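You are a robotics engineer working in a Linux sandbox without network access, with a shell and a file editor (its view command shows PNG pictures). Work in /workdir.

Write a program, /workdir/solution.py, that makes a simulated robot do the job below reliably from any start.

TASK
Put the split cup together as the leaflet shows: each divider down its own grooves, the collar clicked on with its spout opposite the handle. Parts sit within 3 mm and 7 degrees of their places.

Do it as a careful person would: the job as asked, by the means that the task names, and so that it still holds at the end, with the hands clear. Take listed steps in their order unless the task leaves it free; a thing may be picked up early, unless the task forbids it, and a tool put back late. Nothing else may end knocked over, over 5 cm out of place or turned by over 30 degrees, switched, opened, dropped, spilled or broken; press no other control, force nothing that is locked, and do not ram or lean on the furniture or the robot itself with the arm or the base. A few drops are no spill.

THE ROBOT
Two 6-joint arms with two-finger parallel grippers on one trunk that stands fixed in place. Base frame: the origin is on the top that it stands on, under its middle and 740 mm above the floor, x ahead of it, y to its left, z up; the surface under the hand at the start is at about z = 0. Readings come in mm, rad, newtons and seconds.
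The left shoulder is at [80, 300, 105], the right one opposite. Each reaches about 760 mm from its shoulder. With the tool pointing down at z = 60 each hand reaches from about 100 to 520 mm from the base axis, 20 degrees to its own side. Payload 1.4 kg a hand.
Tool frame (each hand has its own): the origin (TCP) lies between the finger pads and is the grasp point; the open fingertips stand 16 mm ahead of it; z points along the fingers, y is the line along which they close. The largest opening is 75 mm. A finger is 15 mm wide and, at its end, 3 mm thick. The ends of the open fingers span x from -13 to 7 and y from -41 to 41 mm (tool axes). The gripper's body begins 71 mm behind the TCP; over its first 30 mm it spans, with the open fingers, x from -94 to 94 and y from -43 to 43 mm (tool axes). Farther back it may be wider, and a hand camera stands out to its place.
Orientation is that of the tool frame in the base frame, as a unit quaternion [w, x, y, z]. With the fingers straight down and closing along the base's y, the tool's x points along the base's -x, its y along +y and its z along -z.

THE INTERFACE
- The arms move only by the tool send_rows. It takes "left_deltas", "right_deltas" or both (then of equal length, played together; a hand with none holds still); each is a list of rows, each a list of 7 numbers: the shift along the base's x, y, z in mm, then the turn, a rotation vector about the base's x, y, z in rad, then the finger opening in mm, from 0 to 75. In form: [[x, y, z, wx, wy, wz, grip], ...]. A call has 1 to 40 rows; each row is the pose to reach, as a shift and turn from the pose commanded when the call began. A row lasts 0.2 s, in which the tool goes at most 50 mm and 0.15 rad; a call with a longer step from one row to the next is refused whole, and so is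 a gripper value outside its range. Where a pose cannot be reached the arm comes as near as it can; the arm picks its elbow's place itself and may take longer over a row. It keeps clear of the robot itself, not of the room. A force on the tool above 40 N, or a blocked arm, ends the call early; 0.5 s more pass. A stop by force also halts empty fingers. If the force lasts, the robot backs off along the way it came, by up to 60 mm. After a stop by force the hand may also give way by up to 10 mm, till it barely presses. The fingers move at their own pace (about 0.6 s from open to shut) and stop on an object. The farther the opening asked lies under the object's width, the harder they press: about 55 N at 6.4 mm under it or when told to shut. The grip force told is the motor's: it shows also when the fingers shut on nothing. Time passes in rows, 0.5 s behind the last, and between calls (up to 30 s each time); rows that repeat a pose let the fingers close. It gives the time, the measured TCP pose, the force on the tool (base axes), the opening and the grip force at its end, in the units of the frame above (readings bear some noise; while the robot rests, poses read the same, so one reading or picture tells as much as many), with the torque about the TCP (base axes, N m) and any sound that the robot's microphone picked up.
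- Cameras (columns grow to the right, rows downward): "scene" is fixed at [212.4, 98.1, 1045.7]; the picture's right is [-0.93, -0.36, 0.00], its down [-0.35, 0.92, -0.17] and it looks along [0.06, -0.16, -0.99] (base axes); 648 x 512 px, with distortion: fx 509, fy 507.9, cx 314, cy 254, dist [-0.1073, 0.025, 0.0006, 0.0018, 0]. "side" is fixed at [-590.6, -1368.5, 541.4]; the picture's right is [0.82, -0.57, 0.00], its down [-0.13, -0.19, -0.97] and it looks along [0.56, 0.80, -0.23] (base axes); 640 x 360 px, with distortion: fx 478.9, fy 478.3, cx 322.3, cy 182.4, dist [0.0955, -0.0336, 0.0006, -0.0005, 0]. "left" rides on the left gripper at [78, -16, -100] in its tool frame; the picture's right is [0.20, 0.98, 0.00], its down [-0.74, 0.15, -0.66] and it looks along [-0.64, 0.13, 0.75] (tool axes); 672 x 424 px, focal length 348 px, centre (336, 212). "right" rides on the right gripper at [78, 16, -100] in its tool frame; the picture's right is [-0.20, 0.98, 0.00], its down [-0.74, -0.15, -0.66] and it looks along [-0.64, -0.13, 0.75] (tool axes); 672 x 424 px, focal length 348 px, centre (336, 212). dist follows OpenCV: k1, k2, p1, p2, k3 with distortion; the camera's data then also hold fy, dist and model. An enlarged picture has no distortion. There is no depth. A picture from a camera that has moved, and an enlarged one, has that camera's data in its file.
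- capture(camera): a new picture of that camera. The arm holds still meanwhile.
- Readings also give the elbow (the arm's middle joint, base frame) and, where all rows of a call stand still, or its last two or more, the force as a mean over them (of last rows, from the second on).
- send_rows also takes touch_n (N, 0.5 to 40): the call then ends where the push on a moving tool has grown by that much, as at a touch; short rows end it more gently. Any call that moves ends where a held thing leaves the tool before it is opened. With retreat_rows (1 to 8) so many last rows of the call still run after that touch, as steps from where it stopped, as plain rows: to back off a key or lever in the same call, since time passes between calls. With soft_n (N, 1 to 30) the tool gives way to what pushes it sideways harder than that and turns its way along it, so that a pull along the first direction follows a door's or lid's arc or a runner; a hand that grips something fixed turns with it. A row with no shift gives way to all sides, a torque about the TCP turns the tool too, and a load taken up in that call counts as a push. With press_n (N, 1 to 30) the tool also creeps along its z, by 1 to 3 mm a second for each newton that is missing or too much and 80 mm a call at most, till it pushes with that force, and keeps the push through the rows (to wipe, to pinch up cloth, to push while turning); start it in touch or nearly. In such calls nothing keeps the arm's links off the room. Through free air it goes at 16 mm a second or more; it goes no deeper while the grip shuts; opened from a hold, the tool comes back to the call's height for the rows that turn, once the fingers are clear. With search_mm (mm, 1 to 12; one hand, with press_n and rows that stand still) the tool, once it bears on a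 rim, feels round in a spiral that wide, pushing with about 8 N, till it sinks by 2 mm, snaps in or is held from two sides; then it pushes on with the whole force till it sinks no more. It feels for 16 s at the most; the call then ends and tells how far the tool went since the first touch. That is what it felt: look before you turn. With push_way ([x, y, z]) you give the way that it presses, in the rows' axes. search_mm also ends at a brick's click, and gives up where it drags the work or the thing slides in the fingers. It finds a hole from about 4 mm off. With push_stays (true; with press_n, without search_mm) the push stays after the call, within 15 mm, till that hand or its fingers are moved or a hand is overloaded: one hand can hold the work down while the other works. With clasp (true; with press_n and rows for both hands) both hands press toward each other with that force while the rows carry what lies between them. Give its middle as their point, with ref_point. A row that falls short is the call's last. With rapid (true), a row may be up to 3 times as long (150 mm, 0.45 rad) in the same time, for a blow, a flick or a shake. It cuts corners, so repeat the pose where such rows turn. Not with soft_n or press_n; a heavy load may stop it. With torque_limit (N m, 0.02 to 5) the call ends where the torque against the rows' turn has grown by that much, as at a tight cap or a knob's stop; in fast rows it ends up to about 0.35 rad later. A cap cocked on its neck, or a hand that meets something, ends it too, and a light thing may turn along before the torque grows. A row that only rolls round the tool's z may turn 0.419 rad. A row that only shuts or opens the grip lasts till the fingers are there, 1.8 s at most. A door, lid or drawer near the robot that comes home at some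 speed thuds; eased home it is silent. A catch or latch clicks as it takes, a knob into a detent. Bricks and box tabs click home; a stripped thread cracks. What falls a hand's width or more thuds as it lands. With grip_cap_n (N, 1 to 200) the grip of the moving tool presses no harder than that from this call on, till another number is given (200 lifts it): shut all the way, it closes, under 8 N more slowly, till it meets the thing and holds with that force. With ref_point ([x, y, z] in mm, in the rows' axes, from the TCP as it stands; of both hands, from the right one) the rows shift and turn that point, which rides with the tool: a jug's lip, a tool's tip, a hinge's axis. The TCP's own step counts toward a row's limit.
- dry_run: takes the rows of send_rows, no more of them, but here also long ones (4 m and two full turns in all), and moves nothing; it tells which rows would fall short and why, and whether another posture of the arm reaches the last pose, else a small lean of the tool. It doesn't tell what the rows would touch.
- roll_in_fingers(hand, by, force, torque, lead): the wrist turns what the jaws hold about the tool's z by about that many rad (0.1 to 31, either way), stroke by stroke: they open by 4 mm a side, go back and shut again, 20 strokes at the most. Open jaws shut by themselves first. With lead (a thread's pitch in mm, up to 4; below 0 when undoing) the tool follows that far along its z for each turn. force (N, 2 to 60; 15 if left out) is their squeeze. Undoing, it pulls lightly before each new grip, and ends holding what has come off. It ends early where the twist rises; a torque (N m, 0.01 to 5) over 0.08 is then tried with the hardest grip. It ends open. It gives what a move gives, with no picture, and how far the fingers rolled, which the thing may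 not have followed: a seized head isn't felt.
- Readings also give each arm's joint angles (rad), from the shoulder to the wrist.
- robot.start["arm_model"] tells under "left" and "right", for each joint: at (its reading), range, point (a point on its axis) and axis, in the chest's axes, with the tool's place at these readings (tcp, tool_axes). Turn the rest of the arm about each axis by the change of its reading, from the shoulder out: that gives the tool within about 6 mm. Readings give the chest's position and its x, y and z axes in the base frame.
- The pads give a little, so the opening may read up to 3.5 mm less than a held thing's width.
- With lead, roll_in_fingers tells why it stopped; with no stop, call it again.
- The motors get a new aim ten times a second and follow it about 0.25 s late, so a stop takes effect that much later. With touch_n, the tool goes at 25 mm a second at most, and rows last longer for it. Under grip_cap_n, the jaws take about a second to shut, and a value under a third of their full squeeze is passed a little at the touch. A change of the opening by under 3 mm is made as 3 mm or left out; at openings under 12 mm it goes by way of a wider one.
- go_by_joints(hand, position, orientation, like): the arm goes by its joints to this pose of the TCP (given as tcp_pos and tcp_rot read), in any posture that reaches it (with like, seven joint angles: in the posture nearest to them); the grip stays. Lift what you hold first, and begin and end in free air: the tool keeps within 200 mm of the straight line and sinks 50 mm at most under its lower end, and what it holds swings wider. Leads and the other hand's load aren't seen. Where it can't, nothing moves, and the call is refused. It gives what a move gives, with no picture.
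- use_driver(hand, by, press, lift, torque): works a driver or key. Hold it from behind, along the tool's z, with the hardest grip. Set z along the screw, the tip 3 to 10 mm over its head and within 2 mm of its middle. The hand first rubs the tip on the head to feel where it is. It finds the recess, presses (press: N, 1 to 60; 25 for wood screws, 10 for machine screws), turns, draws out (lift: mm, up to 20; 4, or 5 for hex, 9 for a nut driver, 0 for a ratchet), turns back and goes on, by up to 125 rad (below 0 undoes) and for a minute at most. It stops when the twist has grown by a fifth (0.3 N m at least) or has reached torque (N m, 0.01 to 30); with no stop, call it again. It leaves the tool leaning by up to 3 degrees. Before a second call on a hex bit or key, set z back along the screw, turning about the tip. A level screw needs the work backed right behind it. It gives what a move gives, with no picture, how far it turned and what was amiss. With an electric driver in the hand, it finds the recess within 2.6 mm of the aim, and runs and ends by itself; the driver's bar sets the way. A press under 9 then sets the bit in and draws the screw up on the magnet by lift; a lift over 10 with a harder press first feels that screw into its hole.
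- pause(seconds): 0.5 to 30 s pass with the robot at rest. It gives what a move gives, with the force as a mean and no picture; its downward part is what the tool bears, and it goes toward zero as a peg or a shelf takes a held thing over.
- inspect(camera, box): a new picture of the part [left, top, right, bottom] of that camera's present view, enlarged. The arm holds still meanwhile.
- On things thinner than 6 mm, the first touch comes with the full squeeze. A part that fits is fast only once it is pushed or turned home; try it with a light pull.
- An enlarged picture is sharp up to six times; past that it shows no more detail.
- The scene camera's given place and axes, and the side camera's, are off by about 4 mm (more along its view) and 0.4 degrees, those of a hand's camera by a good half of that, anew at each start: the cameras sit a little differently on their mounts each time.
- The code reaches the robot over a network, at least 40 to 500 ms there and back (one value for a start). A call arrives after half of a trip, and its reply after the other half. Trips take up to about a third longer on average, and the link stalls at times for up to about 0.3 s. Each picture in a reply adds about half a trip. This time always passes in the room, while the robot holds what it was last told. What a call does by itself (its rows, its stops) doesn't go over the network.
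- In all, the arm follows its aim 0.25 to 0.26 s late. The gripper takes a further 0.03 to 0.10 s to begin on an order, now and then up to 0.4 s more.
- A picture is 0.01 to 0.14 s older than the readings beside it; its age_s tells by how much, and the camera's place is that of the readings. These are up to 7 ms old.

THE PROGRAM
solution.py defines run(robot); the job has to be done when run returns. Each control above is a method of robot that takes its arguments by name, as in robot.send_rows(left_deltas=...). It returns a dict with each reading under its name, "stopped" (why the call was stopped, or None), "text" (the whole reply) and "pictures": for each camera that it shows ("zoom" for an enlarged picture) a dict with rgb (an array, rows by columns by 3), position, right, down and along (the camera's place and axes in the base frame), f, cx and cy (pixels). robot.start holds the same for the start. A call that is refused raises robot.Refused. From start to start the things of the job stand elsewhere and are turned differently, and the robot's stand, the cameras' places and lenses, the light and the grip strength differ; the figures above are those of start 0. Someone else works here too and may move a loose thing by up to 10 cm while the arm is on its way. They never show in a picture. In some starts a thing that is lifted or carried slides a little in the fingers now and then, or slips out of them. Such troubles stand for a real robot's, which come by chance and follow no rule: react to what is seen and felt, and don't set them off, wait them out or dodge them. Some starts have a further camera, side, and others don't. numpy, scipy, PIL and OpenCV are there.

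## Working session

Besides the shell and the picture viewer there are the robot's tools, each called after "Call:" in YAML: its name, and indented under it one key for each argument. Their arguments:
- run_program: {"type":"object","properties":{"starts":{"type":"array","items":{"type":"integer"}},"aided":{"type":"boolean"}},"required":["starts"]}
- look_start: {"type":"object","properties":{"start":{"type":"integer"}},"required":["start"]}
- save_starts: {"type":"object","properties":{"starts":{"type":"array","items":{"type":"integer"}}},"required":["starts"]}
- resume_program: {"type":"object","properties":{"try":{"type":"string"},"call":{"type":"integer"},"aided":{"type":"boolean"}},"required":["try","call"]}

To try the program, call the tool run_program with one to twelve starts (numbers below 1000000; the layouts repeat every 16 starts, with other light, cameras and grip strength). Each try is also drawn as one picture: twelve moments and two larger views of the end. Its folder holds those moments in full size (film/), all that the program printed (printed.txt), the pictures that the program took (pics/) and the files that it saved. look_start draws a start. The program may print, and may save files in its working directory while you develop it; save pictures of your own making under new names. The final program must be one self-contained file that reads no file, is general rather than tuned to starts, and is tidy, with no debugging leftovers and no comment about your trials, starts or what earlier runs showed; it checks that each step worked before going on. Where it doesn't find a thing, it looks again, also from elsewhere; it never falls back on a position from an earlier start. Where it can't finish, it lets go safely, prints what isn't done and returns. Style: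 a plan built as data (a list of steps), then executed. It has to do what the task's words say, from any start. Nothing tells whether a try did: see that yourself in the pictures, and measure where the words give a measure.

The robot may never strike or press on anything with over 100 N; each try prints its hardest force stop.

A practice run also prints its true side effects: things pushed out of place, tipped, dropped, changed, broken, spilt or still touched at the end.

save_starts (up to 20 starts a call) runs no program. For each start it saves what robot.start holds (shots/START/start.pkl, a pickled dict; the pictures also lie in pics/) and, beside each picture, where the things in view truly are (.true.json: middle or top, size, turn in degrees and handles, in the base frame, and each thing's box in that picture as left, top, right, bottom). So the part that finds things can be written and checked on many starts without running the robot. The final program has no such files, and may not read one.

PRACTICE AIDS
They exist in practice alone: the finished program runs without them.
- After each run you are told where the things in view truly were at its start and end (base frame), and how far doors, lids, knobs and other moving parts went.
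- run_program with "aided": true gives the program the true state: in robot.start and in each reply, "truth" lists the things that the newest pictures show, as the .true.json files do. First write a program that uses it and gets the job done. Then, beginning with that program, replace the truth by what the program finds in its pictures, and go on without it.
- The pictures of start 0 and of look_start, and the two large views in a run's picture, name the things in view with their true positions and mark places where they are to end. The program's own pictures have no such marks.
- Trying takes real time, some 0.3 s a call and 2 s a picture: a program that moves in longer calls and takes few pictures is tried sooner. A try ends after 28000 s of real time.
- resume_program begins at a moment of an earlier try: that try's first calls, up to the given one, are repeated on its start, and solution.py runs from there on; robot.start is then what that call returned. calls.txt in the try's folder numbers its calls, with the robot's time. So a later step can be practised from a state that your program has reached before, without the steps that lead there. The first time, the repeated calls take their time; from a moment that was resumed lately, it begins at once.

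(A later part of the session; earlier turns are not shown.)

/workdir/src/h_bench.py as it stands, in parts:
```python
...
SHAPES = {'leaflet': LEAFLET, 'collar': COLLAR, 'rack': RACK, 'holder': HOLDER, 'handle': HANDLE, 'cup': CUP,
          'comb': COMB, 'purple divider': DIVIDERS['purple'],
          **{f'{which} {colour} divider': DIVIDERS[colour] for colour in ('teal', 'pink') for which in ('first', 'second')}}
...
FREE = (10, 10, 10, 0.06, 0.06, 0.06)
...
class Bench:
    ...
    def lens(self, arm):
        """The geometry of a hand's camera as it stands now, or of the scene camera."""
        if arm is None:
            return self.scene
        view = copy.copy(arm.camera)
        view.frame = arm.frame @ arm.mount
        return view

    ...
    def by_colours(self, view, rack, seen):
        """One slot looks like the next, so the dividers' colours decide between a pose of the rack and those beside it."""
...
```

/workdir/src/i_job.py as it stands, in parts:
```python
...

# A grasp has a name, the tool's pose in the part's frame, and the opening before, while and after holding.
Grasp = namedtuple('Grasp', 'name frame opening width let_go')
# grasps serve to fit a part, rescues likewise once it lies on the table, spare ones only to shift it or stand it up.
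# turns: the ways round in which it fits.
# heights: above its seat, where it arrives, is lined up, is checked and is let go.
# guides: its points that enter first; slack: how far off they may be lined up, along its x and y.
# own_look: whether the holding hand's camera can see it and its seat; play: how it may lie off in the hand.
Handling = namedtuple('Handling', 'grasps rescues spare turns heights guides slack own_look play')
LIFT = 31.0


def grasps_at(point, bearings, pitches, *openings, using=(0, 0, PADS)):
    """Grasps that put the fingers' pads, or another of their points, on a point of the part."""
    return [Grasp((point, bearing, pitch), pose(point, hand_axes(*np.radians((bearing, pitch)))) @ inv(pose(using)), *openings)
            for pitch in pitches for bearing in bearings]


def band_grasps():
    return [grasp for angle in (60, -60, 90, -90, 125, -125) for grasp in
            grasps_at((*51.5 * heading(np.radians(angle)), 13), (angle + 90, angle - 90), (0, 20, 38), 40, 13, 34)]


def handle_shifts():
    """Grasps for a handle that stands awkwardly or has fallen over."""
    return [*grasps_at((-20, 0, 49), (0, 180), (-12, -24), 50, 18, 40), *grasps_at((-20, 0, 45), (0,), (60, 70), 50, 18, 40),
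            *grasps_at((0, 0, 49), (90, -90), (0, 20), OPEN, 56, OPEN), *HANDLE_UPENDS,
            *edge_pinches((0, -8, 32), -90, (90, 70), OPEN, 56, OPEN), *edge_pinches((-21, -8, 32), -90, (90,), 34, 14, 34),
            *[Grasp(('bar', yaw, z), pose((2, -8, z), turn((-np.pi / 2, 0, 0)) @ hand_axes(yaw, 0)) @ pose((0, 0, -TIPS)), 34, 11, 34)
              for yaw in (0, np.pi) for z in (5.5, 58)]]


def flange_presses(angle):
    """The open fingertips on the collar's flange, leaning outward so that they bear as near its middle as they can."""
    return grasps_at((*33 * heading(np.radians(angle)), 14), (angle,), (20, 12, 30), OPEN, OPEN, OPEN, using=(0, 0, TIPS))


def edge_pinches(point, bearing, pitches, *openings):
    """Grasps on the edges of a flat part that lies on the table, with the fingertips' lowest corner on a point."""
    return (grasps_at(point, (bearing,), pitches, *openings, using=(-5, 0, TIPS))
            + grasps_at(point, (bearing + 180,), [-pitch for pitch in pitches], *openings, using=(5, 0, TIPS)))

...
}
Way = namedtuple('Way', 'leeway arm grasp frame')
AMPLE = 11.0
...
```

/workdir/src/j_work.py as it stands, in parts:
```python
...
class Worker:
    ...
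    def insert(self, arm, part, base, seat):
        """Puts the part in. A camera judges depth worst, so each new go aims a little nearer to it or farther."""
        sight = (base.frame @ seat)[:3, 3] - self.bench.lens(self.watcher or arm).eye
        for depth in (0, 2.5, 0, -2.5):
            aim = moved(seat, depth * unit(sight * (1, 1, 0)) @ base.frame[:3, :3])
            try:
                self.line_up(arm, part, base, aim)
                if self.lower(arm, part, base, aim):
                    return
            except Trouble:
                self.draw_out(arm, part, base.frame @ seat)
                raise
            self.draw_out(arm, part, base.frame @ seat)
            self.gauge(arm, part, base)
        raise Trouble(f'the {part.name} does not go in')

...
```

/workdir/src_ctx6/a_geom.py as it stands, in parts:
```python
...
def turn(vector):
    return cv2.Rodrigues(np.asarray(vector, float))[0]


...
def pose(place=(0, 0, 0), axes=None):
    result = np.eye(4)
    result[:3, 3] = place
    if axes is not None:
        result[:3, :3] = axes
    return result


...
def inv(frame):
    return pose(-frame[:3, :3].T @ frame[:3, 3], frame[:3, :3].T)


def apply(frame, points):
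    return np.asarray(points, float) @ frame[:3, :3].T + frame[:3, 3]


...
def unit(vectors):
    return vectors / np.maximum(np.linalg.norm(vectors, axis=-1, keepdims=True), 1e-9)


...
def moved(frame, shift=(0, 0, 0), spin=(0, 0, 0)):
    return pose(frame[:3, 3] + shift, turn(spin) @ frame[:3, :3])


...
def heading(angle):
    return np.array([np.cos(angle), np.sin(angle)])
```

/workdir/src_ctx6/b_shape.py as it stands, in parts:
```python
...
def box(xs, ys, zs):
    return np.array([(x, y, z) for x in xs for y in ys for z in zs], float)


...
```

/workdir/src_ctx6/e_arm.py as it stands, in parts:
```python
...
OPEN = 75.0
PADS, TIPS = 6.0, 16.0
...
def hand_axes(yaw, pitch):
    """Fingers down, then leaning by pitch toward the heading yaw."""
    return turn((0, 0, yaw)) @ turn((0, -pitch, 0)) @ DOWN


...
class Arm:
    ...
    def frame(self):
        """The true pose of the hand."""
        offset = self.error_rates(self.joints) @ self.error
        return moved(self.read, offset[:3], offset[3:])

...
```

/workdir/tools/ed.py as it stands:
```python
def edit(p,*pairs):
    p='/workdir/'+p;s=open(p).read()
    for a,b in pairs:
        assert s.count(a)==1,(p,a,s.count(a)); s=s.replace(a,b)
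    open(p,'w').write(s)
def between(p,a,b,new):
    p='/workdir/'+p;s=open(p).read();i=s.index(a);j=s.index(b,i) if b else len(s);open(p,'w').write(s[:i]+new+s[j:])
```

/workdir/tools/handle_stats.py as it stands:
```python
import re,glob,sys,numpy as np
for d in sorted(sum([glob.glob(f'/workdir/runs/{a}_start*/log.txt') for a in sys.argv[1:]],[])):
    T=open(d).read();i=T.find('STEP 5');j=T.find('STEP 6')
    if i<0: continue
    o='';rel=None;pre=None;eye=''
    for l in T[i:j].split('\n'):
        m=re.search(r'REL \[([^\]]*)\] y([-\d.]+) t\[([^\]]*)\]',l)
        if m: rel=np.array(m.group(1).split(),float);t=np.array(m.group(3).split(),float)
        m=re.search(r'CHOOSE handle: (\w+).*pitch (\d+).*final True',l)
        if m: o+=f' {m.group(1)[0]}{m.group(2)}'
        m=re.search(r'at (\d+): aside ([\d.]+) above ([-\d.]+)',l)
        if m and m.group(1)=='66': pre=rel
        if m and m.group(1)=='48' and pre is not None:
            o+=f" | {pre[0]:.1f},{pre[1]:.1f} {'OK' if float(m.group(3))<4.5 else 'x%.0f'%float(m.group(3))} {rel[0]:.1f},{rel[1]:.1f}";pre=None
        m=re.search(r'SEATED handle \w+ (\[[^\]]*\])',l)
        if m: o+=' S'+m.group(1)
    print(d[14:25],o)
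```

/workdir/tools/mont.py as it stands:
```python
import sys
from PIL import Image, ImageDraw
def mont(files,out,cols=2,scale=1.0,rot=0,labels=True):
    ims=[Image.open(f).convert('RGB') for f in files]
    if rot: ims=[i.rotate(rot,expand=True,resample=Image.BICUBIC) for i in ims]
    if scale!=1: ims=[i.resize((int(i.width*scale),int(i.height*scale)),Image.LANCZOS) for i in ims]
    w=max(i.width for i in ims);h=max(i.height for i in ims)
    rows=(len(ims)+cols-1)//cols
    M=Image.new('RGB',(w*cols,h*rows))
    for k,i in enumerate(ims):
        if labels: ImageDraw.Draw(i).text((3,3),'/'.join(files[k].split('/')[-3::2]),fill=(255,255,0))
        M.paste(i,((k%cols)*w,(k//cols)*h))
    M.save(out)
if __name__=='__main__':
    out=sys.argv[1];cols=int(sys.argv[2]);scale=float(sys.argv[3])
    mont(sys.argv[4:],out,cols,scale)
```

```bash
cd /workdir && python3 - <<'E'
import sys; sys.path.insert(0,'tools')
from ed import *
between('src/i_job.py',"# A grasp has a name","Way = namedtuple",'''# A grasp has a name, the tool's pose in the part's frame, and the opening before, while and after holding.
Grasp = namedtuple('Grasp', 'name frame opening width let_go')
# grasps serve to fit a part, rescues likewise once it lies on the table, spare ones only to shift it or stand it up.
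# turns: the ways round in which it fits.
# heights: above its seat, where it arrives, is lined up, is checked and is let go.
# guides: its points that enter first; slack: how far off they may be lined up, along its x and y.
# lead_in: how far along its x the middle of the way in lies from its seat.
# own_look: whether the holding hand's camera can see it and its seat; play: how it may lie off in the hand.
Handling = namedtuple('Handling', 'grasps rescues spare turns heights guides slack lead_in own_look play',
                      defaults=(0.0, False, FREE))
LIFT = 31.0


def grasps_at(point, bearings, pitches, *openings, using=(0, 0, PADS)):
    """Grasps that put the fingers' pads, or another of their points, on a point of the part."""
    return [Grasp((point, bearing, pitch), pose(point, hand_axes(*np.radians((bearing, pitch)))) @ inv(pose(using)),
                  *openings) for pitch in pitches for bearing in bearings]


def edge_pinches(point, bearing, pitches, *openings):
    """Grasps on the edges of a flat part that lies on the table, with the fingertips' lowest corner on a point."""
    return (grasps_at(point, (bearing,), pitches, *openings, using=(-5, 0, TIPS))
            + grasps_at(point, (bearing + 180,), [-pitch for pitch in pitches], *openings, using=(5, 0, TIPS)))


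def band_grasps():
    """Grasps across the collar's band."""
    return [grasp for angle in (60, -60, 90, -90, 125, -125) for grasp in
            grasps_at((*51.5 * heading(np.radians(angle)), 13), (angle + 90, angle - 90), (0, 20, 38), 40, 13, 34)]


def handle_upends():
    """Grasps that hold a fallen handle so that it can be stood up."""
    return (grasps_at((0, 0, 55), (90,), (-45, -52), OPEN, 56, OPEN)
            + grasps_at((0, 0, 55), (-90,), (56, 62), OPEN, 56, OPEN))


def handle_shifts():
    """Grasps for a handle that stands awkwardly or has fallen over."""
    on_side = turn((-np.pi / 2, 0, 0))
    return [*grasps_at((-20, 0, 49), (0, 180), (-12, -24), 50, 18, 40),
            *grasps_at((-20, 0, 45), (0,), (60, 70), 50, 18, 40),
            *grasps_at((0, 0, 49), (90, -90), (0, 20), OPEN, 56, OPEN),
            *handle_upends(),
            *edge_pinches((0, -8, 32), -90, (90, 70), OPEN, 56, OPEN),
            *edge_pinches((-21, -8, 32), -90, (90,), 34, 14, 34),
            *[Grasp(('bar', yaw, z), pose((2, -8, z), on_side @ hand_axes(yaw, 0)) @ pose((0, 0, -TIPS)), 34, 11, 34)
              for yaw in (0, np.pi) for z in (5.5, 58)]]


def flange_presses(angle):
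    """The open fingertips on the collar's flange, leaning outward so that they bear as near its middle as they can."""
    point = (*33 * heading(np.radians(angle)), 14)
    return grasps_at(point, (angle,), (20, 12, 30), OPEN, OPEN, OPEN, using=(0, 0, TIPS))


DIVIDER_HANDLING = Handling(
    grasps=grasps_at((0, 0, 100), (0, 180), (45, 52, 60), 30, 3, 10),
    rescues=edge_pinches((0, -1, 97), -90, (60, 70), 50, 30, 44),
    spare=edge_pinches((0, -1, 97), -90, (90,), 50, 30, 44),
    turns=(0, 180), heights=(112, 96, 72, 1), guides=box((-45, 45), (0,), (0,)), slack=(2.0, 1.4))
HANDLING = {
    **{name: DIVIDER_HANDLING for name in SHAPES if 'divider' in name},
    'handle': Handling(
        grasps=grasps_at((-20, 0, 49), (0, 180), (0, 15, 30, 45), 50, 18, 40),
        rescues=handle_upends(), spare=handle_shifts(),
        turns=(0,), heights=(100, 80, 66, 48, 0), guides=box((23,), (-8, 8), (0,)), slack=(0.9, 1.8), lead_in=1.5),
    'collar': Handling(
        grasps=grasps_at((63, 0, 22), (180, 0), (0, 12, 24, 36), 72, 46, 65),
        rescues=[], spare=band_grasps(),
        turns=(0,), heights=(40, 15, 2, 1), guides=box((-53, 53), (0,), (0,)), slack=(1.6, 1.6), own_look=True),
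    'comb': Handling(
        grasps=grasps_at((0, 0, 25), (90, -90), (0, 12, 25, 40), 30, 5, 16),
        rescues=edge_pinches((2, 0, 25), 0, (60, 70), 60, 38, 50),
        spare=edge_pinches((2, 0, 25), 0, (90,), 60, 38, 50),
        turns=(0, 180), heights=(40, 19, 5, 0), guides=box((0,), (-17, 17), (0,)), slack=(1.8, 1.0), own_look=True,
        play=(2, 2, 2, 0.02, 0.002, 0.002)),
}
''')
edit('src/j_work.py',("""        sight = (base.frame @ seat)[:3, 3] - self.bench.lens(self.watcher or arm).eye
        for depth in (0, 2.5, 0, -2.5):
            aim = moved(seat, depth * unit(sight * (1, 1, 0)) @ base.frame[:3, :3])
""","""        handling, eye = HANDLING[part.name], self.bench.lens(self.watcher or arm).eye
        away = np.clip(-2.5 * unit(apply(inv(base.frame @ seat), eye)[:2]), np.negative(handling.slack), handling.slack)
        for depth in (0, 1, 0, -1, 0):
            aim = seat @ pose((*depth * away + (handling.lead_in, 0), 0))
"""))
E
sh tools/build.sh debug
```

```text
(no output)
```

Call:
run_program:
  starts: [69,80,81,83,84,85,86,87,88,89,98,104]

```text
start 69: the program ran to its end; ended at 433 s after 269 calls; force stops 0; side effects: none; picture: runs/031_start69/film.png
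truly, at the start (base frame, mm): purple divider middle [399.0, 180.0, 62.0], turned -90.0 degrees; teal divider middle [357.0, 180.0, 62.0], turned -90.0 degrees; teal divider middle [441.0, 180.0, 62.0], turned -90.0 degrees; pink divider middle [273.0, 180.0, 62.0], turned -90.0 degrees; pink divider middle [315.0, 180.0, 62.0], turned -90.0 degrees; black handle middle [278.0, -160.0, 32.0], turned 37.0 degrees; flow comb middle [278.0, -350.0, 24.0], turned 0.0 degrees; spout collar middle [388.0, -265.0, 14.0], turned 88.0 degrees; split cup middle [338.0, -52.0, 48.0], turned -90.0 degrees; cup leaflet middle [611.0, -27.0, 133.0], turned -91.0 degrees
truly, at the end (base frame, mm): purple divider middle [338.0, -59.0, 59.0], turned -90.0 degrees; teal divider middle [354.0, -58.0, 59.0], turned -90.0 degrees; teal divider middle [321.0, -59.0, 59.0], turned -90.0 degrees; pink divider middle [371.0, -57.0, 59.0], turned -90.0 degrees; pink divider middle [304.0, -58.0, 59.0], turned -90.0 degrees; black handle middle [338.0, 24.0, 51.0], turned -90.0 degrees; flow comb middle [337.0, -121.0, 115.0], turned 90.0 degrees; spout collar middle [337.0, -69.0, 99.0], turned -90.0 degrees

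start 80: the program ran to its end; ended at 488 s after 286 calls; force stops 0; side effects: none; picture: runs/031_start80/film.png
truly, at the start (base frame, mm): purple divider middle [399.0, 180.0, 62.0], turned -90.0 degrees; teal divider middle [357.0, 180.0, 62.0], turned -90.0 degrees; teal divider middle [441.0, 180.0, 62.0], turned -90.0 degrees; pink divider middle [273.0, 180.0, 62.0], turned -90.0 degrees; pink divider middle [315.0, 180.0, 62.0], turned -90.0 degrees; black handle middle [428.0, -196.0, 32.0], turned -55.0 degrees; flow comb middle [278.0, -350.0, 24.0], turned 0.0 degrees; spout collar middle [524.0, -347.0, 14.0], turned -130.0 degrees; split cup middle [338.0, -52.0, 48.0], turned -90.0 degrees; cup leaflet middle [652.0, 13.0, 133.0], turned -90.0 degrees
truly, at the end (base frame, mm): purple divider middle [340.0, -58.0, 59.0], turned -91.0 degrees; teal divider middle [324.0, -59.0, 59.0], turned -91.0 degrees; teal divider middle [357.0, -59.0, 59.0], turned -91.0 degrees; pink divider middle [306.0, -57.0, 59.0], turned -91.0 degrees; pink divider middle [374.0, -59.0, 59.0], turned -91.0 degrees; black handle middle [341.0, 23.0, 51.0], turned -91.0 degrees; flow comb middle [340.0, -121.0, 115.0], turned -91.0 degrees; spout collar middle [340.0, -70.0, 99.0], turned -91.0 degrees

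start 81: the program ran to its end; ended at 559 s after 326 calls; force stops 0; side effects: none; picture: runs/031_start81/film.png
truly, at the start (base frame, mm): purple divider middle [225.0, 56.0, 62.0], turned -45.0 degrees; teal divider middle [196.0, 26.0, 62.0], turned -45.0 degrees; teal divider middle [255.0, 85.0, 62.0], turned -45.0 degrees; pink divider middle [136.0, -34.0, 62.0], turned -45.0 degrees; pink divider middle [166.0, -4.0, 62.0], turned -45.0 degrees; black handle middle [266.0, -409.0, 32.0], turned -154.0 degrees; flow comb middle [515.0, -404.0, 24.0], turned 45.0 degrees; spout collar middle [662.0, -343.0, 14.0], turned 96.0 degrees; cup leaflet middle [536.0, 67.0, 133.0], turned -46.0 degrees; split cup middle [347.0, -152.0, 48.0], turned -45.0 degrees
truly, at the end (base frame, mm): purple divider middle [355.0, -155.0, 59.0], turned -45.0 degrees; teal divider middle [368.0, -143.0, 59.0], turned -45.0 degrees; teal divider middle [344.0, -167.0, 59.0], turned -45.0 degrees; pink divider middle [380.0, -130.0, 59.0], turned -45.0 degrees; pink divider middle [332.0, -178.0, 59.0], turned -45.0 degrees; black handle middle [298.0, -96.0, 51.0], turned -45.0 degrees; flow comb middle [401.0, -198.0, 115.0], turned 136.0 degrees; spout collar middle [364.0, -163.0, 99.0], turned -44.0 degrees; split cup middle [351.0, -150.0, 48.0], turned -45.0 degrees

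start 83: the program ran to its end; ended at 483 s after 271 calls; force stops 0; side effects: none; picture: runs/031_start83/film.png
truly, at the start (base frame, mm): purple divider middle [399.0, 180.0, 62.0], turned -90.0 degrees; teal divider middle [357.0, 180.0, 62.0], turned -90.0 degrees; teal divider middle [441.0, 180.0, 62.0], turned -90.0 degrees; pink divider middle [273.0, 180.0, 62.0], turned -90.0 degrees; pink divider middle [315.0, 180.0, 62.0], turned -90.0 degrees; black handle middle [469.0, -151.0, 32.0], turned 88.0 degrees; flow comb middle [278.0, -350.0, 24.0], turned 0.0 degrees; spout collar middle [405.0, -330.0, 14.0], turned 118.0 degrees; split cup middle [338.0, -52.0, 48.0], turned -90.0 degrees; cup leaflet middle [645.0, -54.0, 133.0], turned -88.0 degrees
truly, at the end (base frame, mm): purple divider middle [341.0, -60.0, 59.0], turned -90.0 degrees; teal divider middle [324.0, -59.0, 59.0], turned -90.0 degrees; teal divider middle [358.0, -60.0, 59.0], turned -90.0 degrees; pink divider middle [307.0, -60.0, 59.0], turned -90.0 degrees; pink divider middle [375.0, -60.0, 59.0], turned -90.0 degrees; black handle middle [342.0, 23.0, 51.0], turned -90.0 degrees; flow comb middle [341.0, -122.0, 115.0], turned 89.0 degrees; spout collar middle [341.0, -70.0, 99.0], turned -91.0 degrees

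start 84: the program ran to its end; ended at 509 s after 337 calls; force stops 0; side effects: none; picture: runs/031_start84/film.png
truly, at the start (base frame, mm): purple divider middle [399.0, 180.0, 62.0], turned -90.0 degrees; teal divider middle [357.0, 180.0, 62.0], turned -90.0 degrees; teal divider middle [441.0, 180.0, 62.0], turned -90.0 degrees; pink divider middle [273.0, 180.0, 62.0], turned -90.0 degrees; pink divider middle [315.0, 180.0, 62.0], turned -90.0 degrees; black handle middle [317.0, -167.0, 32.0], turned -66.0 degrees; flow comb middle [278.0, -350.0, 24.0], turned 0.0 degrees; spout collar middle [453.0, -368.0, 14.0], turned 177.0 degrees; split cup middle [338.0, -52.0, 48.0], turned -90.0 degrees; cup leaflet middle [593.0, 32.0, 133.0], turned -92.0 degrees
truly, at the end (base frame, mm): purple divider middle [340.0, -58.0, 59.0], turned -91.0 degrees; teal divider middle [323.0, -58.0, 59.0], turned -91.0 degrees; teal divider middle [357.0, -59.0, 59.0], turned -91.0 degrees; pink divider middle [306.0, -56.0, 59.0], turned -91.0 degrees; pink divider middle [374.0, -59.0, 59.0], turned -91.0 degrees; black handle middle [342.0, 25.0, 51.0], turned -91.0 degrees; flow comb middle [338.0, -119.0, 115.0], turned -92.0 degrees; spout collar middle [340.0, -69.0, 99.0], turned -92.0 degrees

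start 85: the program ran to its end; ended at 523 s after 286 calls; force stops 0; side effects: none; picture: runs/031_start85/film.png
truly, at the start (base frame, mm): purple divider middle [399.0, 180.0, 62.0], turned -90.0 degrees; teal divider middle [357.0, 180.0, 62.0], turned -90.0 degrees; teal divider middle [441.0, 180.0, 62.0], turned -90.0 degrees; pink divider middle [273.0, 180.0, 62.0], turned -90.0 degrees; pink divider middle [315.0, 180.0, 62.0], turned -90.0 degrees; black handle middle [278.0, -160.0, 32.0], turned 37.0 degrees; flow comb middle [278.0, -350.0, 24.0], turned 0.0 degrees; spout collar middle [388.0, -265.0, 14.0], turned 88.0 degrees; split cup middle [338.0, -52.0, 48.0], turned -90.0 degrees; cup leaflet middle [611.0, -27.0, 133.0], turned -91.0 degrees
truly, at the end (base frame, mm): purple divider middle [338.0, -59.0, 59.0], turned -92.0 degrees; teal divider middle [322.0, -59.0, 59.0], turned -91.0 degrees; teal divider middle [355.0, -60.0, 59.0], turned -92.0 degrees; pink divider middle [304.0, -58.0, 59.0], turned -91.0 degrees; pink divider middle [372.0, -61.0, 59.0], turned -91.0 degrees; black handle middle [340.0, 23.0, 51.0], turned -91.0 degrees; flow comb middle [336.0, -121.0, 115.0], turned 89.0 degrees; spout collar middle [338.0, -70.0, 99.0], turned -92.0 degrees

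start 86: the program ran to its end; ended at 495 s after 308 calls; force stops 0; side effects: none; picture: runs/031_start86/film.png
truly, at the start (base frame, mm): purple divider middle [225.0, 56.0, 62.0], turned -45.0 degrees; teal divider middle [196.0, 26.0, 62.0], turned -45.0 degrees; teal divider middle [255.0, 85.0, 62.0], turned -45.0 degrees; pink divider middle [136.0, -34.0, 62.0], turned -45.0 degrees; pink divider middle [166.0, -4.0, 62.0], turned -45.0 degrees; black handle middle [525.0, -185.0, 32.0], turned 60.0 degrees; flow comb middle [515.0, -404.0, 24.0], turned 45.0 degrees; spout collar middle [223.0, -429.0, 14.0], turned 131.0 degrees; split cup middle [347.0, -152.0, 48.0], turned -45.0 degrees; cup leaflet middle [558.0, 60.0, 133.0], turned -46.0 degrees
truly, at the end (base frame, mm): purple divider middle [354.0, -154.0, 59.0], turned -46.0 degrees; teal divider middle [366.0, -142.0, 59.0], turned -46.0 degrees; teal divider middle [341.0, -166.0, 59.0], turned -46.0 degrees; pink divider middle [379.0, -131.0, 59.0], turned -46.0 degrees; pink divider middle [330.0, -179.0, 59.0], turned -46.0 degrees; black handle middle [297.0, -95.0, 51.0], turned -46.0 degrees; flow comb middle [397.0, -199.0, 115.0], turned 134.0 degrees; spout collar middle [362.0, -162.0, 99.0], turned -46.0 degrees

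start 87: the program ran to its end; ended at 519 s after 299 calls; force stops 0; side effects: none; picture: runs/031_start87/film.png
truly, at the start (base frame, mm): purple divider middle [399.0, 180.0, 62.0], turned -90.0 degrees; teal divider middle [357.0, 180.0, 62.0], turned -90.0 degrees; teal divider middle [441.0, 180.0, 62.0], turned -90.0 degrees; pink divider middle [273.0, 180.0, 62.0], turned -90.0 degrees; pink divider middle [315.0, 180.0, 62.0], turned -90.0 degrees; black handle middle [303.0, -215.0, 32.0], turned -45.0 degrees; flow comb middle [278.0, -350.0, 24.0], turned 0.0 degrees; spout collar middle [506.0, -368.0, 14.0], turned -71.0 degrees; split cup middle [338.0, -52.0, 48.0], turned -90.0 degrees; cup leaflet middle [611.0, 30.0, 133.0], turned -83.0 degrees
truly, at the end (base frame, mm): purple divider middle [343.0, -61.0, 59.0], turned -92.0 degrees; teal divider middle [326.0, -59.0, 59.0], turned -92.0 degrees; teal divider middle [360.0, -61.0, 59.0], turned -92.0 degrees; pink divider middle [309.0, -59.0, 59.0], turned -92.0 degrees; pink divider middle [377.0, -62.0, 59.0], turned -92.0 degrees; black handle middle [345.0, 22.0, 51.0], turned -91.0 degrees; flow comb middle [342.0, -122.0, 115.0], turned 89.0 degrees; spout collar middle [343.0, -71.0, 99.0], turned -91.0 degrees

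start 88: the program ran to its end; ended at 565 s after 271 calls; force stops 0; side effects: none; picture: runs/031_start88/film.png
truly, at the start (base frame, mm): purple divider middle [399.0, 180.0, 62.0], turned -90.0 degrees; teal divider middle [357.0, 180.0, 62.0], turned -90.0 degrees; teal divider middle [441.0, 180.0, 62.0], turned -90.0 degrees; pink divider middle [273.0, 180.0, 62.0], turned -90.0 degrees; pink divider middle [315.0, 180.0, 62.0], turned -90.0 degrees; black handle middle [199.0, -410.0, 32.0], turned 164.0 degrees; flow comb middle [278.0, -350.0, 24.0], turned 0.0 degrees; spout collar middle [468.0, -314.0, 14.0], turned 49.0 degrees; split cup middle [338.0, -52.0, 48.0], turned -90.0 degrees; cup leaflet middle [617.0, 16.0, 133.0], turned -86.0 degrees
truly, at the end (base frame, mm): purple divider middle [341.0, -59.0, 59.0], turned -90.0 degrees; teal divider middle [325.0, -57.0, 59.0], turned -90.0 degrees; teal divider middle [358.0, -57.0, 59.0], turned -90.0 degrees; pink divider middle [307.0, -57.0, 59.0], turned -90.0 degrees; pink divider middle [375.0, -57.0, 59.0], turned -90.0 degrees; black handle middle [341.0, 25.0, 51.0], turned -90.0 degrees; flow comb middle [341.0, -119.0, 115.0], turned -90.0 degrees; spout collar middle [341.0, -69.0, 99.0], turned -91.0 degrees

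start 89: the program ran to its end; ended at 628 s after 317 calls; force stops 0; side effects: none; picture: runs/031_start89/film.png
truly, at the start (base frame, mm): purple divider middle [399.0, 180.0, 62.0], turned -90.0 degrees; teal divider middle [357.0, 180.0, 62.0], turned -90.0 degrees; teal divider middle [441.0, 180.0, 62.0], turned -90.0 degrees; pink divider middle [273.0, 180.0, 62.0], turned -90.0 degrees; pink divider middle [315.0, 180.0, 62.0], turned -90.0 degrees; black handle middle [204.0, -393.0, 32.0], turned -63.0 degrees; flow comb middle [278.0, -350.0, 24.0], turned 0.0 degrees; spout collar middle [419.0, -225.0, 14.0], turned 81.0 degrees; split cup middle [338.0, -52.0, 48.0], turned -90.0 degrees; cup leaflet middle [635.0, 31.0, 133.0], turned -90.0 degrees
truly, at the end (base frame, mm): purple divider middle [341.0, -58.0, 59.0], turned -90.0 degrees; teal divider middle [324.0, -59.0, 59.0], turned -90.0 degrees; teal divider middle [358.0, -59.0, 59.0], turned -90.0 degrees; pink divider middle [307.0, -58.0, 59.0], turned -90.0 degrees; pink divider middle [375.0, -58.0, 59.0], turned -90.0 degrees; black handle middle [341.0, 24.0, 51.0], turned -90.0 degrees; flow comb middle [341.0, -120.0, 115.0], turned -89.0 degrees; spout collar middle [341.0, -70.0, 99.0], turned -90.0 degrees

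start 98: the program ran to its end; ended at 479 s after 297 calls; force stops 0; side effects: none; picture: runs/031_start98/film.png
truly, at the start (base frame, mm): purple divider middle [399.0, 180.0, 62.0], turned -90.0 degrees; teal divider middle [357.0, 180.0, 62.0], turned -90.0 degrees; teal divider middle [441.0, 180.0, 62.0], turned -90.0 degrees; pink divider middle [273.0, 180.0, 62.0], turned -90.0 degrees; pink divider middle [315.0, 180.0, 62.0], turned -90.0 degrees; black handle middle [453.0, -101.0, 32.0], turned 11.0 degrees; flow comb middle [278.0, -350.0, 24.0], turned 0.0 degrees; spout collar middle [401.0, -370.0, 14.0], turned 54.0 degrees; split cup middle [338.0, -52.0, 48.0], turned -90.0 degrees; cup leaflet middle [610.0, -64.0, 133.0], turned -90.0 degrees
truly, at the end (base frame, mm): purple divider middle [340.0, -60.0, 59.0], turned -88.0 degrees; teal divider middle [358.0, -59.0, 59.0], turned -88.0 degrees; teal divider middle [323.0, -60.0, 59.0], turned -88.0 degrees; pink divider middle [375.0, -58.0, 59.0], turned -88.0 degrees; pink divider middle [306.0, -60.0, 59.0], turned -88.0 degrees; black handle middle [338.0, 23.0, 51.0], turned -88.0 degrees; flow comb middle [342.0, -122.0, 115.0], turned 92.0 degrees; spout collar middle [341.0, -71.0, 99.0], turned -88.0 degrees

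start 104: the program ran to its end; ended at 458 s after 296 calls; force stops 0; side effects: none; picture: runs/031_start104/film.png
truly, at the start (base frame, mm): purple divider middle [399.0, 180.0, 62.0], turned -90.0 degrees; teal divider middle [357.0, 180.0, 62.0], turned -90.0 degrees; teal divider middle [441.0, 180.0, 62.0], turned -90.0 degrees; pink divider middle [273.0, 180.0, 62.0], turned -90.0 degrees; pink divider middle [315.0, 180.0, 62.0], turned -90.0 degrees; black handle middle [199.0, -410.0, 32.0], turned 164.0 degrees; flow comb middle [278.0, -350.0, 24.0], turned 0.0 degrees; spout collar middle [468.0, -314.0, 14.0], turned 49.0 degrees; split cup middle [338.0, -52.0, 48.0], turned -90.0 degrees; cup leaflet middle [617.0, 16.0, 133.0], turned -86.0 degrees
truly, at the end (base frame, mm): purple divider middle [338.0, -60.0, 59.0], turned -90.0 degrees; teal divider middle [355.0, -61.0, 59.0], turned -90.0 degrees; teal divider middle [322.0, -60.0, 59.0], turned -90.0 degrees; pink divider middle [372.0, -60.0, 59.0], turned -90.0 degrees; pink divider middle [304.0, -59.0, 59.0], turned -90.0 degrees; black handle middle [339.0, 23.0, 51.0], turned -90.0 degrees; flow comb middle [338.0, -122.0, 115.0], turned -90.0 degrees; spout collar middle [338.0, -71.0, 99.0], turned -91.0 degrees
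```

```bash
cd /workdir; sed -i "s/if 'no clear way' in l or 'dry:' in l:.*/if 'travel' in l and 'no clear way' in l: o.append(f'[{step}] noway')/" tools/health.py; python3 tools/health.py 031; python3 tools/handle_stats.py 031
```

```text
031_start104 gauges 5 4 3 3 4 5 4 4 low {'rack': 0.32} | [collar] #209 !! stopped in row 6 (right hand): the held thing left the tool; the commanded pose is ; >the fingers are empty.
031_start69 gauges 3 3 3 3 4 4 4 3 low {'rack': 0.39} | 
031_start80 gauges 5 3 3 3 3 5 3 3 low {'rack': 0.47} | [purple divider] cup hand off 17 ; >the purple divider cannot be made out in the hand.
031_start81 gauges 3 3 3 4 4 5 4 3 low {'rack': 0.33} | #19 find handle False last share 0 ; >the right arm cannot reach there.
031_start83 gauges 4 3 4 4 4 4 3 3 low {'rack': 0.53} | 
031_start84 gauges 4 4 4 4 3 5 3 7 low {'rack': 0.44} | [first pink divider] noway ; SEATED comb False [ 0.2 -0.8  0.8] 0.56
031_start85 gauges 3 4 3 4 4 5 3 4 low {'rack': 0.44} | [purple divider] cup hand off 19 ; [first pink divider] cup hand off 18
031_start86 gauges 3 4 4 4 3 6 4 3 low {'rack': 0.38} | #7 find collar False last share 0.
031_start87 gauges 4 4 3 4 4 5 3 4 low {'rack': 0.48} | 
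031_start88 gauges 4 3 3 3 4 5 3 3 low {'rack': 0.54} | [purple divider] cup hand off 28
031_start89 gauges 4 3 3 3 3 5 3 4 low {'rack': 0.49} | 
031_start98 gauges 4 5 3 3 3 5 4 3 low {'rack': 0.41} | 
031_start10  l15 | -82.1,-1.1 OK -81.6,-0.8 S[ 0.  -0.3  0.2]
031_start69  l30 | -81.9,-1.7 OK -81.2,-2.4 S[ 0.2 -0.2  0. ]
031_start80  l15 | -80.9,-1.1 OK -81.5,-0.6 S[-0.2 -0.5  0.5]
031_start81  l30 | -81.9,0.9 OK -82.1,0.6 S[ 1.8 -0.1 -0.4]
031_start83  l15 | -81.3,-0.6 OK -80.7,-1.7 S[-0.2 -0.4  0.4]
031_start84  l30 | -81.6,-1.8 OK -81.0,-2.4 S[ 0.1 -0.1  0.1]
031_start85  l30 | -81.5,-1.6 OK -82.1,-1.2 S[ 0.3 -0.1 -0.1]
031_start86  l30 | -81.2,0.3 OK -81.4,0.4 S[ 1.6 -0.3 -0.3]
031_start87  l45 | -81.3,-0.6 OK -81.4,-1.5 S[-0.1 -0.2  0.4]
031_start88  l15 | -81.6,-1.2 OK -82.0,-0.9 S[ 0.  -0.3  0.3]
031_start89  l15 | -81.5,-0.7 OK -81.4,-1.3 S[0.3 0.1 0.1]
031_start98  l15 | -82.1,-0.9 OK -81.2,-1.4 S[ 0.2 -0.1  0. ]
```

```bash
cd /workdir && c() { cut -c1-190; }; echo 104; grep -B6 -A14 "fingers are empty" runs/031_start104/log.txt | c; echo 80; grep -B8 -A12 "cannot be made" runs/031_start80/log.txt | grep -v find | c; echo 81; grep -B8 -A12 "cannot reach" runs/031_start81/log.txt | c; echo 84; sed -n '/STEP 8/,$p' runs/031_start84/log.txt | c
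```

```text
104
#198 ===== STEP 6 fit_part collar
#198 t=555 CHOOSE collar: right lee 11 w 46 pitch 0 bearing 0 final True to [345.2 -61.3  86. ] y-90.4 t[ 0. -0.]
  #200 travel right -> [ 512.9 -276.4   83.2] off [-3.6 -1.9 -5.3] 
  #201 right sees collar share 0.83 hand off [ 2.2  0.6 -0.7] [-0.   0.7  0.5]
  #203 right sees collar share 0.84 hand off [-0.3 -0.1 -0.7] [-0.2  0.  -0.1]
   #209 !! stopped in row 6 (right hand): the held thing left the tool; the commanded pose is now the measured one
Trying again: the fingers are empty.
  #211 travel left -> [188.5 430.4 208.5] off [2.7 2.8 5.6] 
  #213 travel right -> [ 128.2 -471.6  211.3] off [-1.  -2.4 -1.2] 
#214 find leaflet True last share 0.83 [625.8  15.6   0. ] y-86.0 t[0. 0.]
#215 find collar True last share 0.80 [ 470.  -326.6    0. ] y48.8 t[-0.  0.]
#216 find cup True last share 0.88 [343.5 -60.9   0. ] y-90.0 t[-0. -0.]
#216 ===== STEP 6 fit_part collar
#216 t=591 CHOOSE collar: right lee 11 w 46 pitch 0 bearing 0 final True to [343.5 -60.9  86.2] y-90.0 t[-0. -0.]
  #218 travel right -> [ 509.3 -278.1   78. ] off [ 2.1 -1.2 -0. ] 
  #219 right sees collar share 0.80 hand off [ 0.8 -1.1  1. ] [ 0.1 -0.  -0.1]
  #225 travel left -> [254.9  15.5 195.3] off [0.  0.1 4.5] 
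  #226 left sees cup share 0.69 hand off [ 3.6 -2.9 -2.5] [-0.2 -0.3  0.6]
  #229 travel right -> [ 345.5 -122.7  149.3] off [-0.9 -2.   1.4] 
  #229 travel left -> [258.5  12.7 192.7] off [0.  0.1 4.5] 
  held collar x1 share 0.72 tool-in-part [62.5 -1.2 26.8] pitch 0.5 w 45.4 F [-1.6 -0.4 -0.1] REL [ -0.9   3.  123.4] y0.2 t[0.7 0.5] 
80
  #11 travel left -> [402.4 252.6 174.7] off [ 0.8 -0.4  1.1] 
  #12 left sees rack share 0.72 hand off [7.9 0.5 0.2] [ 0.  -0.2 -0.3]
  #14 left sees rack share 0.72 hand off [0.7 0.2 0.2] [-0.1  0.  -0.1]
  #20 travel right -> [ 246.4 -148.7  221.2] off [0.7 1.2 0.5] 
  #21 right sees cup share 0.64 hand off [ 16.7   3.2 -10.7] [ 0.5  4.8 -0.9]
  #23 travel left -> [346.3 -52.6 218.2] off [-0.4  0.5  2.3] 
  #23 travel right -> [ 263.1 -145.5  210.5] off [0.7 1.2 0.5] 
  held purple div x1 share 0.21 tool-in-part [  3.8   0.6 103.3] pitch 45.3 w 2.0 F [ 6.8 -4.1  4.6] REL [ -0.2  -0.2 114.9] y-179.8 t[0.4 0.3] 
Trying again: the purple divider cannot be made out in the hand.
  #28 travel left -> [201.4 436.  215.2] off [0.4 0.4 0.6] 
  #30 travel right -> [ 125.  -472.9  205. ] off [-1.5  0.6  1.8] 
#34 ===== STEP 0 fit_part purple divider
#34 t=108 CHOOSE purple divider: left lee 8 w 3 pitch 45 bearing 180 final True to [346.4 -55.8   5.2] y90.1 t[-0. -0.]
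  #36 travel right -> [ 250.7 -164.9  207.5] off [ 0.6  0.4 -0.5] 
  #37 right sees cup share 0.69 hand off [-0.9  0.2  1.5] [-0.1 -0.   0.1]
  #40 travel left -> [346.  -49.3 222.1] off [ 0.4 -2.2 -0.6] 
  #40 travel right -> [ 249.8 -164.7  209. ] off [ 0.6  0.4 -0.5] 
81
  SEATED handle True [ 1.8 -0.1 -0.4] 0.66 
#210 ===== STEP 6 fit_part collar
#210 t=641 CHOOSE collar: right lee 9 w 13 pitch 38 bearing -145 final False to [ 342.  -402.6    0. ] y40.0 t[0. 0.]
  #212 travel right -> [ 601.9 -345.7   55.6] off [ 0.9 -6.4  1.5] 
  #213 right sees collar share 0.77 hand off [ 4.7  2.9 -1.7] [-0.1  0.3  0.4]
  #215 right sees collar share 0.78 hand off [-0.  -0.2 -0.9] [-0.   0.1  0. ]
  #217 right sees collar share 0.77 hand off [ 0.1  0.1 -0.2] [ 0.  -0.   0.1]
  #219 right sees collar share 0.77 hand off [-0.2 -0.1  0. ] [ 0.   0.  -0.1]
Trying again: the right arm cannot reach there.
  #227 travel left -> [179.3 438.2 217.2] off [ 2.9 -0.3 -2.9] 
  #229 travel right -> [ 108.7 -465.4  214.3] off [ 0.8 -1.  -1.9] 
#230 find leaflet True last share 0.89 [534.6  76.9   0. ] y-45.8 t[ 0. -0.]
#231 find cup True last share 0.86 [ 355.2 -147.    -0. ] y-44.9 t[-0. -0.]
#231 ===== STEP 6 fit_part collar
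#231 t=721 CHOOSE collar: right lee 8 w 13 pitch 38 bearing -145 final False to [ 342.  -402.6    0. ] y40.0 t[0. 0.]
  #233 travel right -> [ 293.4 -384.2   48.4] off [-0.2 -1.6  0.4] 
  #237 travel left -> [179.3 438.2 217.2] off [ 2.9 -0.3 -2.9] 
  #239 travel right -> [ 109.5 -468.1  213.1] off [-0.   1.7 -0.8] 
#246 find collar True last share 0.11 [ 340.5 -405.5   -0. ] y36.3 t[0. 0.]
#246 t=763 CHOOSE collar: right lee 11 w 46 pitch 12 bearing 0 final True to [ 355.2 -147.    86.2] y-44.9 t[-0. -0.]
  #248 travel right -> [ 375.3 -377.9  117.1] off [-0.1 -2.2 -1.2] 
84
#270 ===== STEP 8 fit_part comb
#270 t=867 CHOOSE comb: right lee 11 w 5 pitch 12 bearing 90 final True to [ 341.9 -120.6   99. ] y-91.4 t[0. 0.]
  #272 travel right -> [ 280.  -360.5   89.2] off [ 0.5 -0.3 -1.4] 
  #273 right sees holder share 0.87 hand off [ 1.2 -0.6  1.1] [-1.   0.2 -0. ]
  #279 travel left -> [267.9   7.5 244.5] off [0.2 0.4 2.1] 
  #280 left sees collar share 0.77 hand off [ 1.2  2.7 -1.8] [-1.2 -0.2 -0.6]
  #282 travel right -> [ 340.  -121.1  170.1] off [ 0.  -0.6  0.3] 
  #282 travel left -> [269.1  10.1 242.6] off [0.2 0.4 2.1] 
  #284 right sees collar share 0.80 hand off [ 0.9 -0.9 -1.9] [ 1.1 -0.4  0. ]
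  held comb x2 share 0.82 tool-in-part [ 1.6 -2.1 29.7] pitch 12.8 w 4.1 F [-4.1 -3.2 -1.6] REL [61.4  1.2 53.4] y0.4 t[1.1 0.4] 
    #287 at 19: aside 0.6 above 1.4 [0.6 0.5]
  #289 right sees collar share 0.79 hand off [-0.2  1.2 -0.5] [-0.1 -0.1  0.3]
  held comb x2 share 0.28 tool-in-part [ 1.7 -1.4 28.7] pitch 12.7 w 4.1 F [1.3 1.4 1. ] REL [61.4 -0.3 34.9] y0.3 t[-0.4 -0.3] 
    #291 at 19: aside 0.5 above 1.9 [-0.6 -0.3]
  #294 right sees collar share 0.80 hand off [-0.2  0.3  0.7] [-0.1  0.3 -0. ]
  held comb x2 share 0.57 tool-in-part [ 1.4 -1.9 28.8] pitch 12.6 w 4.1 F [3.  2.6 2.4] REL [62.4 -0.3 19.4] y-0.0 t[-0.3  0.4] 
    #296 at 5: aside 0.4 above 0.4 [ 0.4 -0.3]
    #297 at 0: aside 0.4 above 1.0 [ 0.  -0.4]
  SEATED comb False [ 0.2 -0.8  0.8] 0.56 
#301 t=939 CHOOSE comb: right lee 11 w 5 pitch 12 bearing 90 final True to [ 341.6 -120.4   99. ] y-91.7 t[0. 0.]
  #301 travel right -> [ 328.  -121.7  177.4] off [1.9 1.5 1.5] 
  #302 right sees cup share 0.77 hand off [-0.2 -0.1  0.4] [-0.2  0.  -1. ]
  #306 travel left -> [269.1  10.1 242.6] off [-0.  0. -0.] 
  #307 left sees collar share 0.78 thing moved [-0.   1.4 -0. ] [0.  0.  0.4]
  #309 travel right -> [ 341.  -119.4  170.2] off [ 0.3 -0.5 -0.3] 
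  #309 travel left -> [269.1  10.1 242.6] off [-0.  0. -0.] 
  #311 right sees collar share 0.80 hand off [ 0.9 -1.3 -0.7] [ 0.5 -0.2  0.6]
  held comb x2 share 0.81 tool-in-part [ 1.9 -0.7 30.2] pitch 12.0 w 4.1 F [-4.2 -2.5 -3.1] REL [61.5  0.9 54.4] y0.5 t[ 0.6 -0.5] 
    #314 at 19: aside 0.3 above 1.3 [-0.5 -0. ]
  #316 right sees collar share 0.78 hand off [-0.2  1.5 -0.4] [-0.1 -0.2  0.4]
  held comb x2 share 0.42 tool-in-part [ 1.5 -0.3 29.9] pitch 11.8 w 4.1 F [3.4 2.8 3.2] REL [60.6 -0.6 34.2] y0.1 t[-0.5  0. ] 
    #318 at 19: aside 1.0 above 1.2 [-1.4 -0.6]
    #319 at 19: aside 0.5 above -0.5 [0.8 0.2]
  #321 right sees collar share 0.80 hand off [-0.3 -0.1 -0.1] [-0. -0. -0.]
  held comb x2 share 0.51 tool-in-part [ 1.7 -0.6 30. ] pitch 11.9 w 4.1 F [4.3 2.7 3.2] REL [62.9  0.3 32.3] y-0.1 t[-0.3  0.1] 
    #323 at 19: aside 0.6 above -0.7 [0.9 0.3]
  #326 right sees collar share 0.79 hand off [0.2 0.2 0.8] [-0.1  0.4 -0. ]
  held comb x2 share 0.54 tool-in-part [ 1.5 -0.5 30.2] pitch 11.9 w 4.1 F [5.4 4.6 2.9] REL [62.2  0.2 19.2] y0.1 t[-0.1  0.2] 
    #328 at 5: aside 0.3 above 0.2 [0.2 0.2]
    #329 at 0: aside 0.4 above 0.7 [-0.3 -0.4]
  SEATED comb True [ 0.3  0.1 -0.2] 0.65 
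  #335 travel left -> [191.6 434.9 215.7] off [-0.8  0.3  0.2] 
  #337 travel right -> [ 110.7 -481.3  217.2] off [-0.1 -1.  -1.3] 
END calls 337 t=1005
```

```bash
cd /workdir && ls runs/031_start80/o02*.jpg runs/031_start80/o04[0-4].jpg runs/031_start84/o30*.jpg; python3 tools/mont.py v/a.png 2 0.8 runs/031_start80/o025.jpg runs/031_start80/o042.jpg runs/031_start84/o301.jpg runs/031_start84/o333.jpg
```

```text
runs/031_start80/o021.jpg
runs/031_start80/o024.jpg
runs/031_start80/o025.jpg
runs/031_start80/o041.jpg
runs/031_start80/o042.jpg
runs/031_start80/o044.jpg
runs/031_start84/o300.jpg
runs/031_start84/o301.jpg
runs/031_start84/o302.jpg
runs/031_start84/o307.jpg
```

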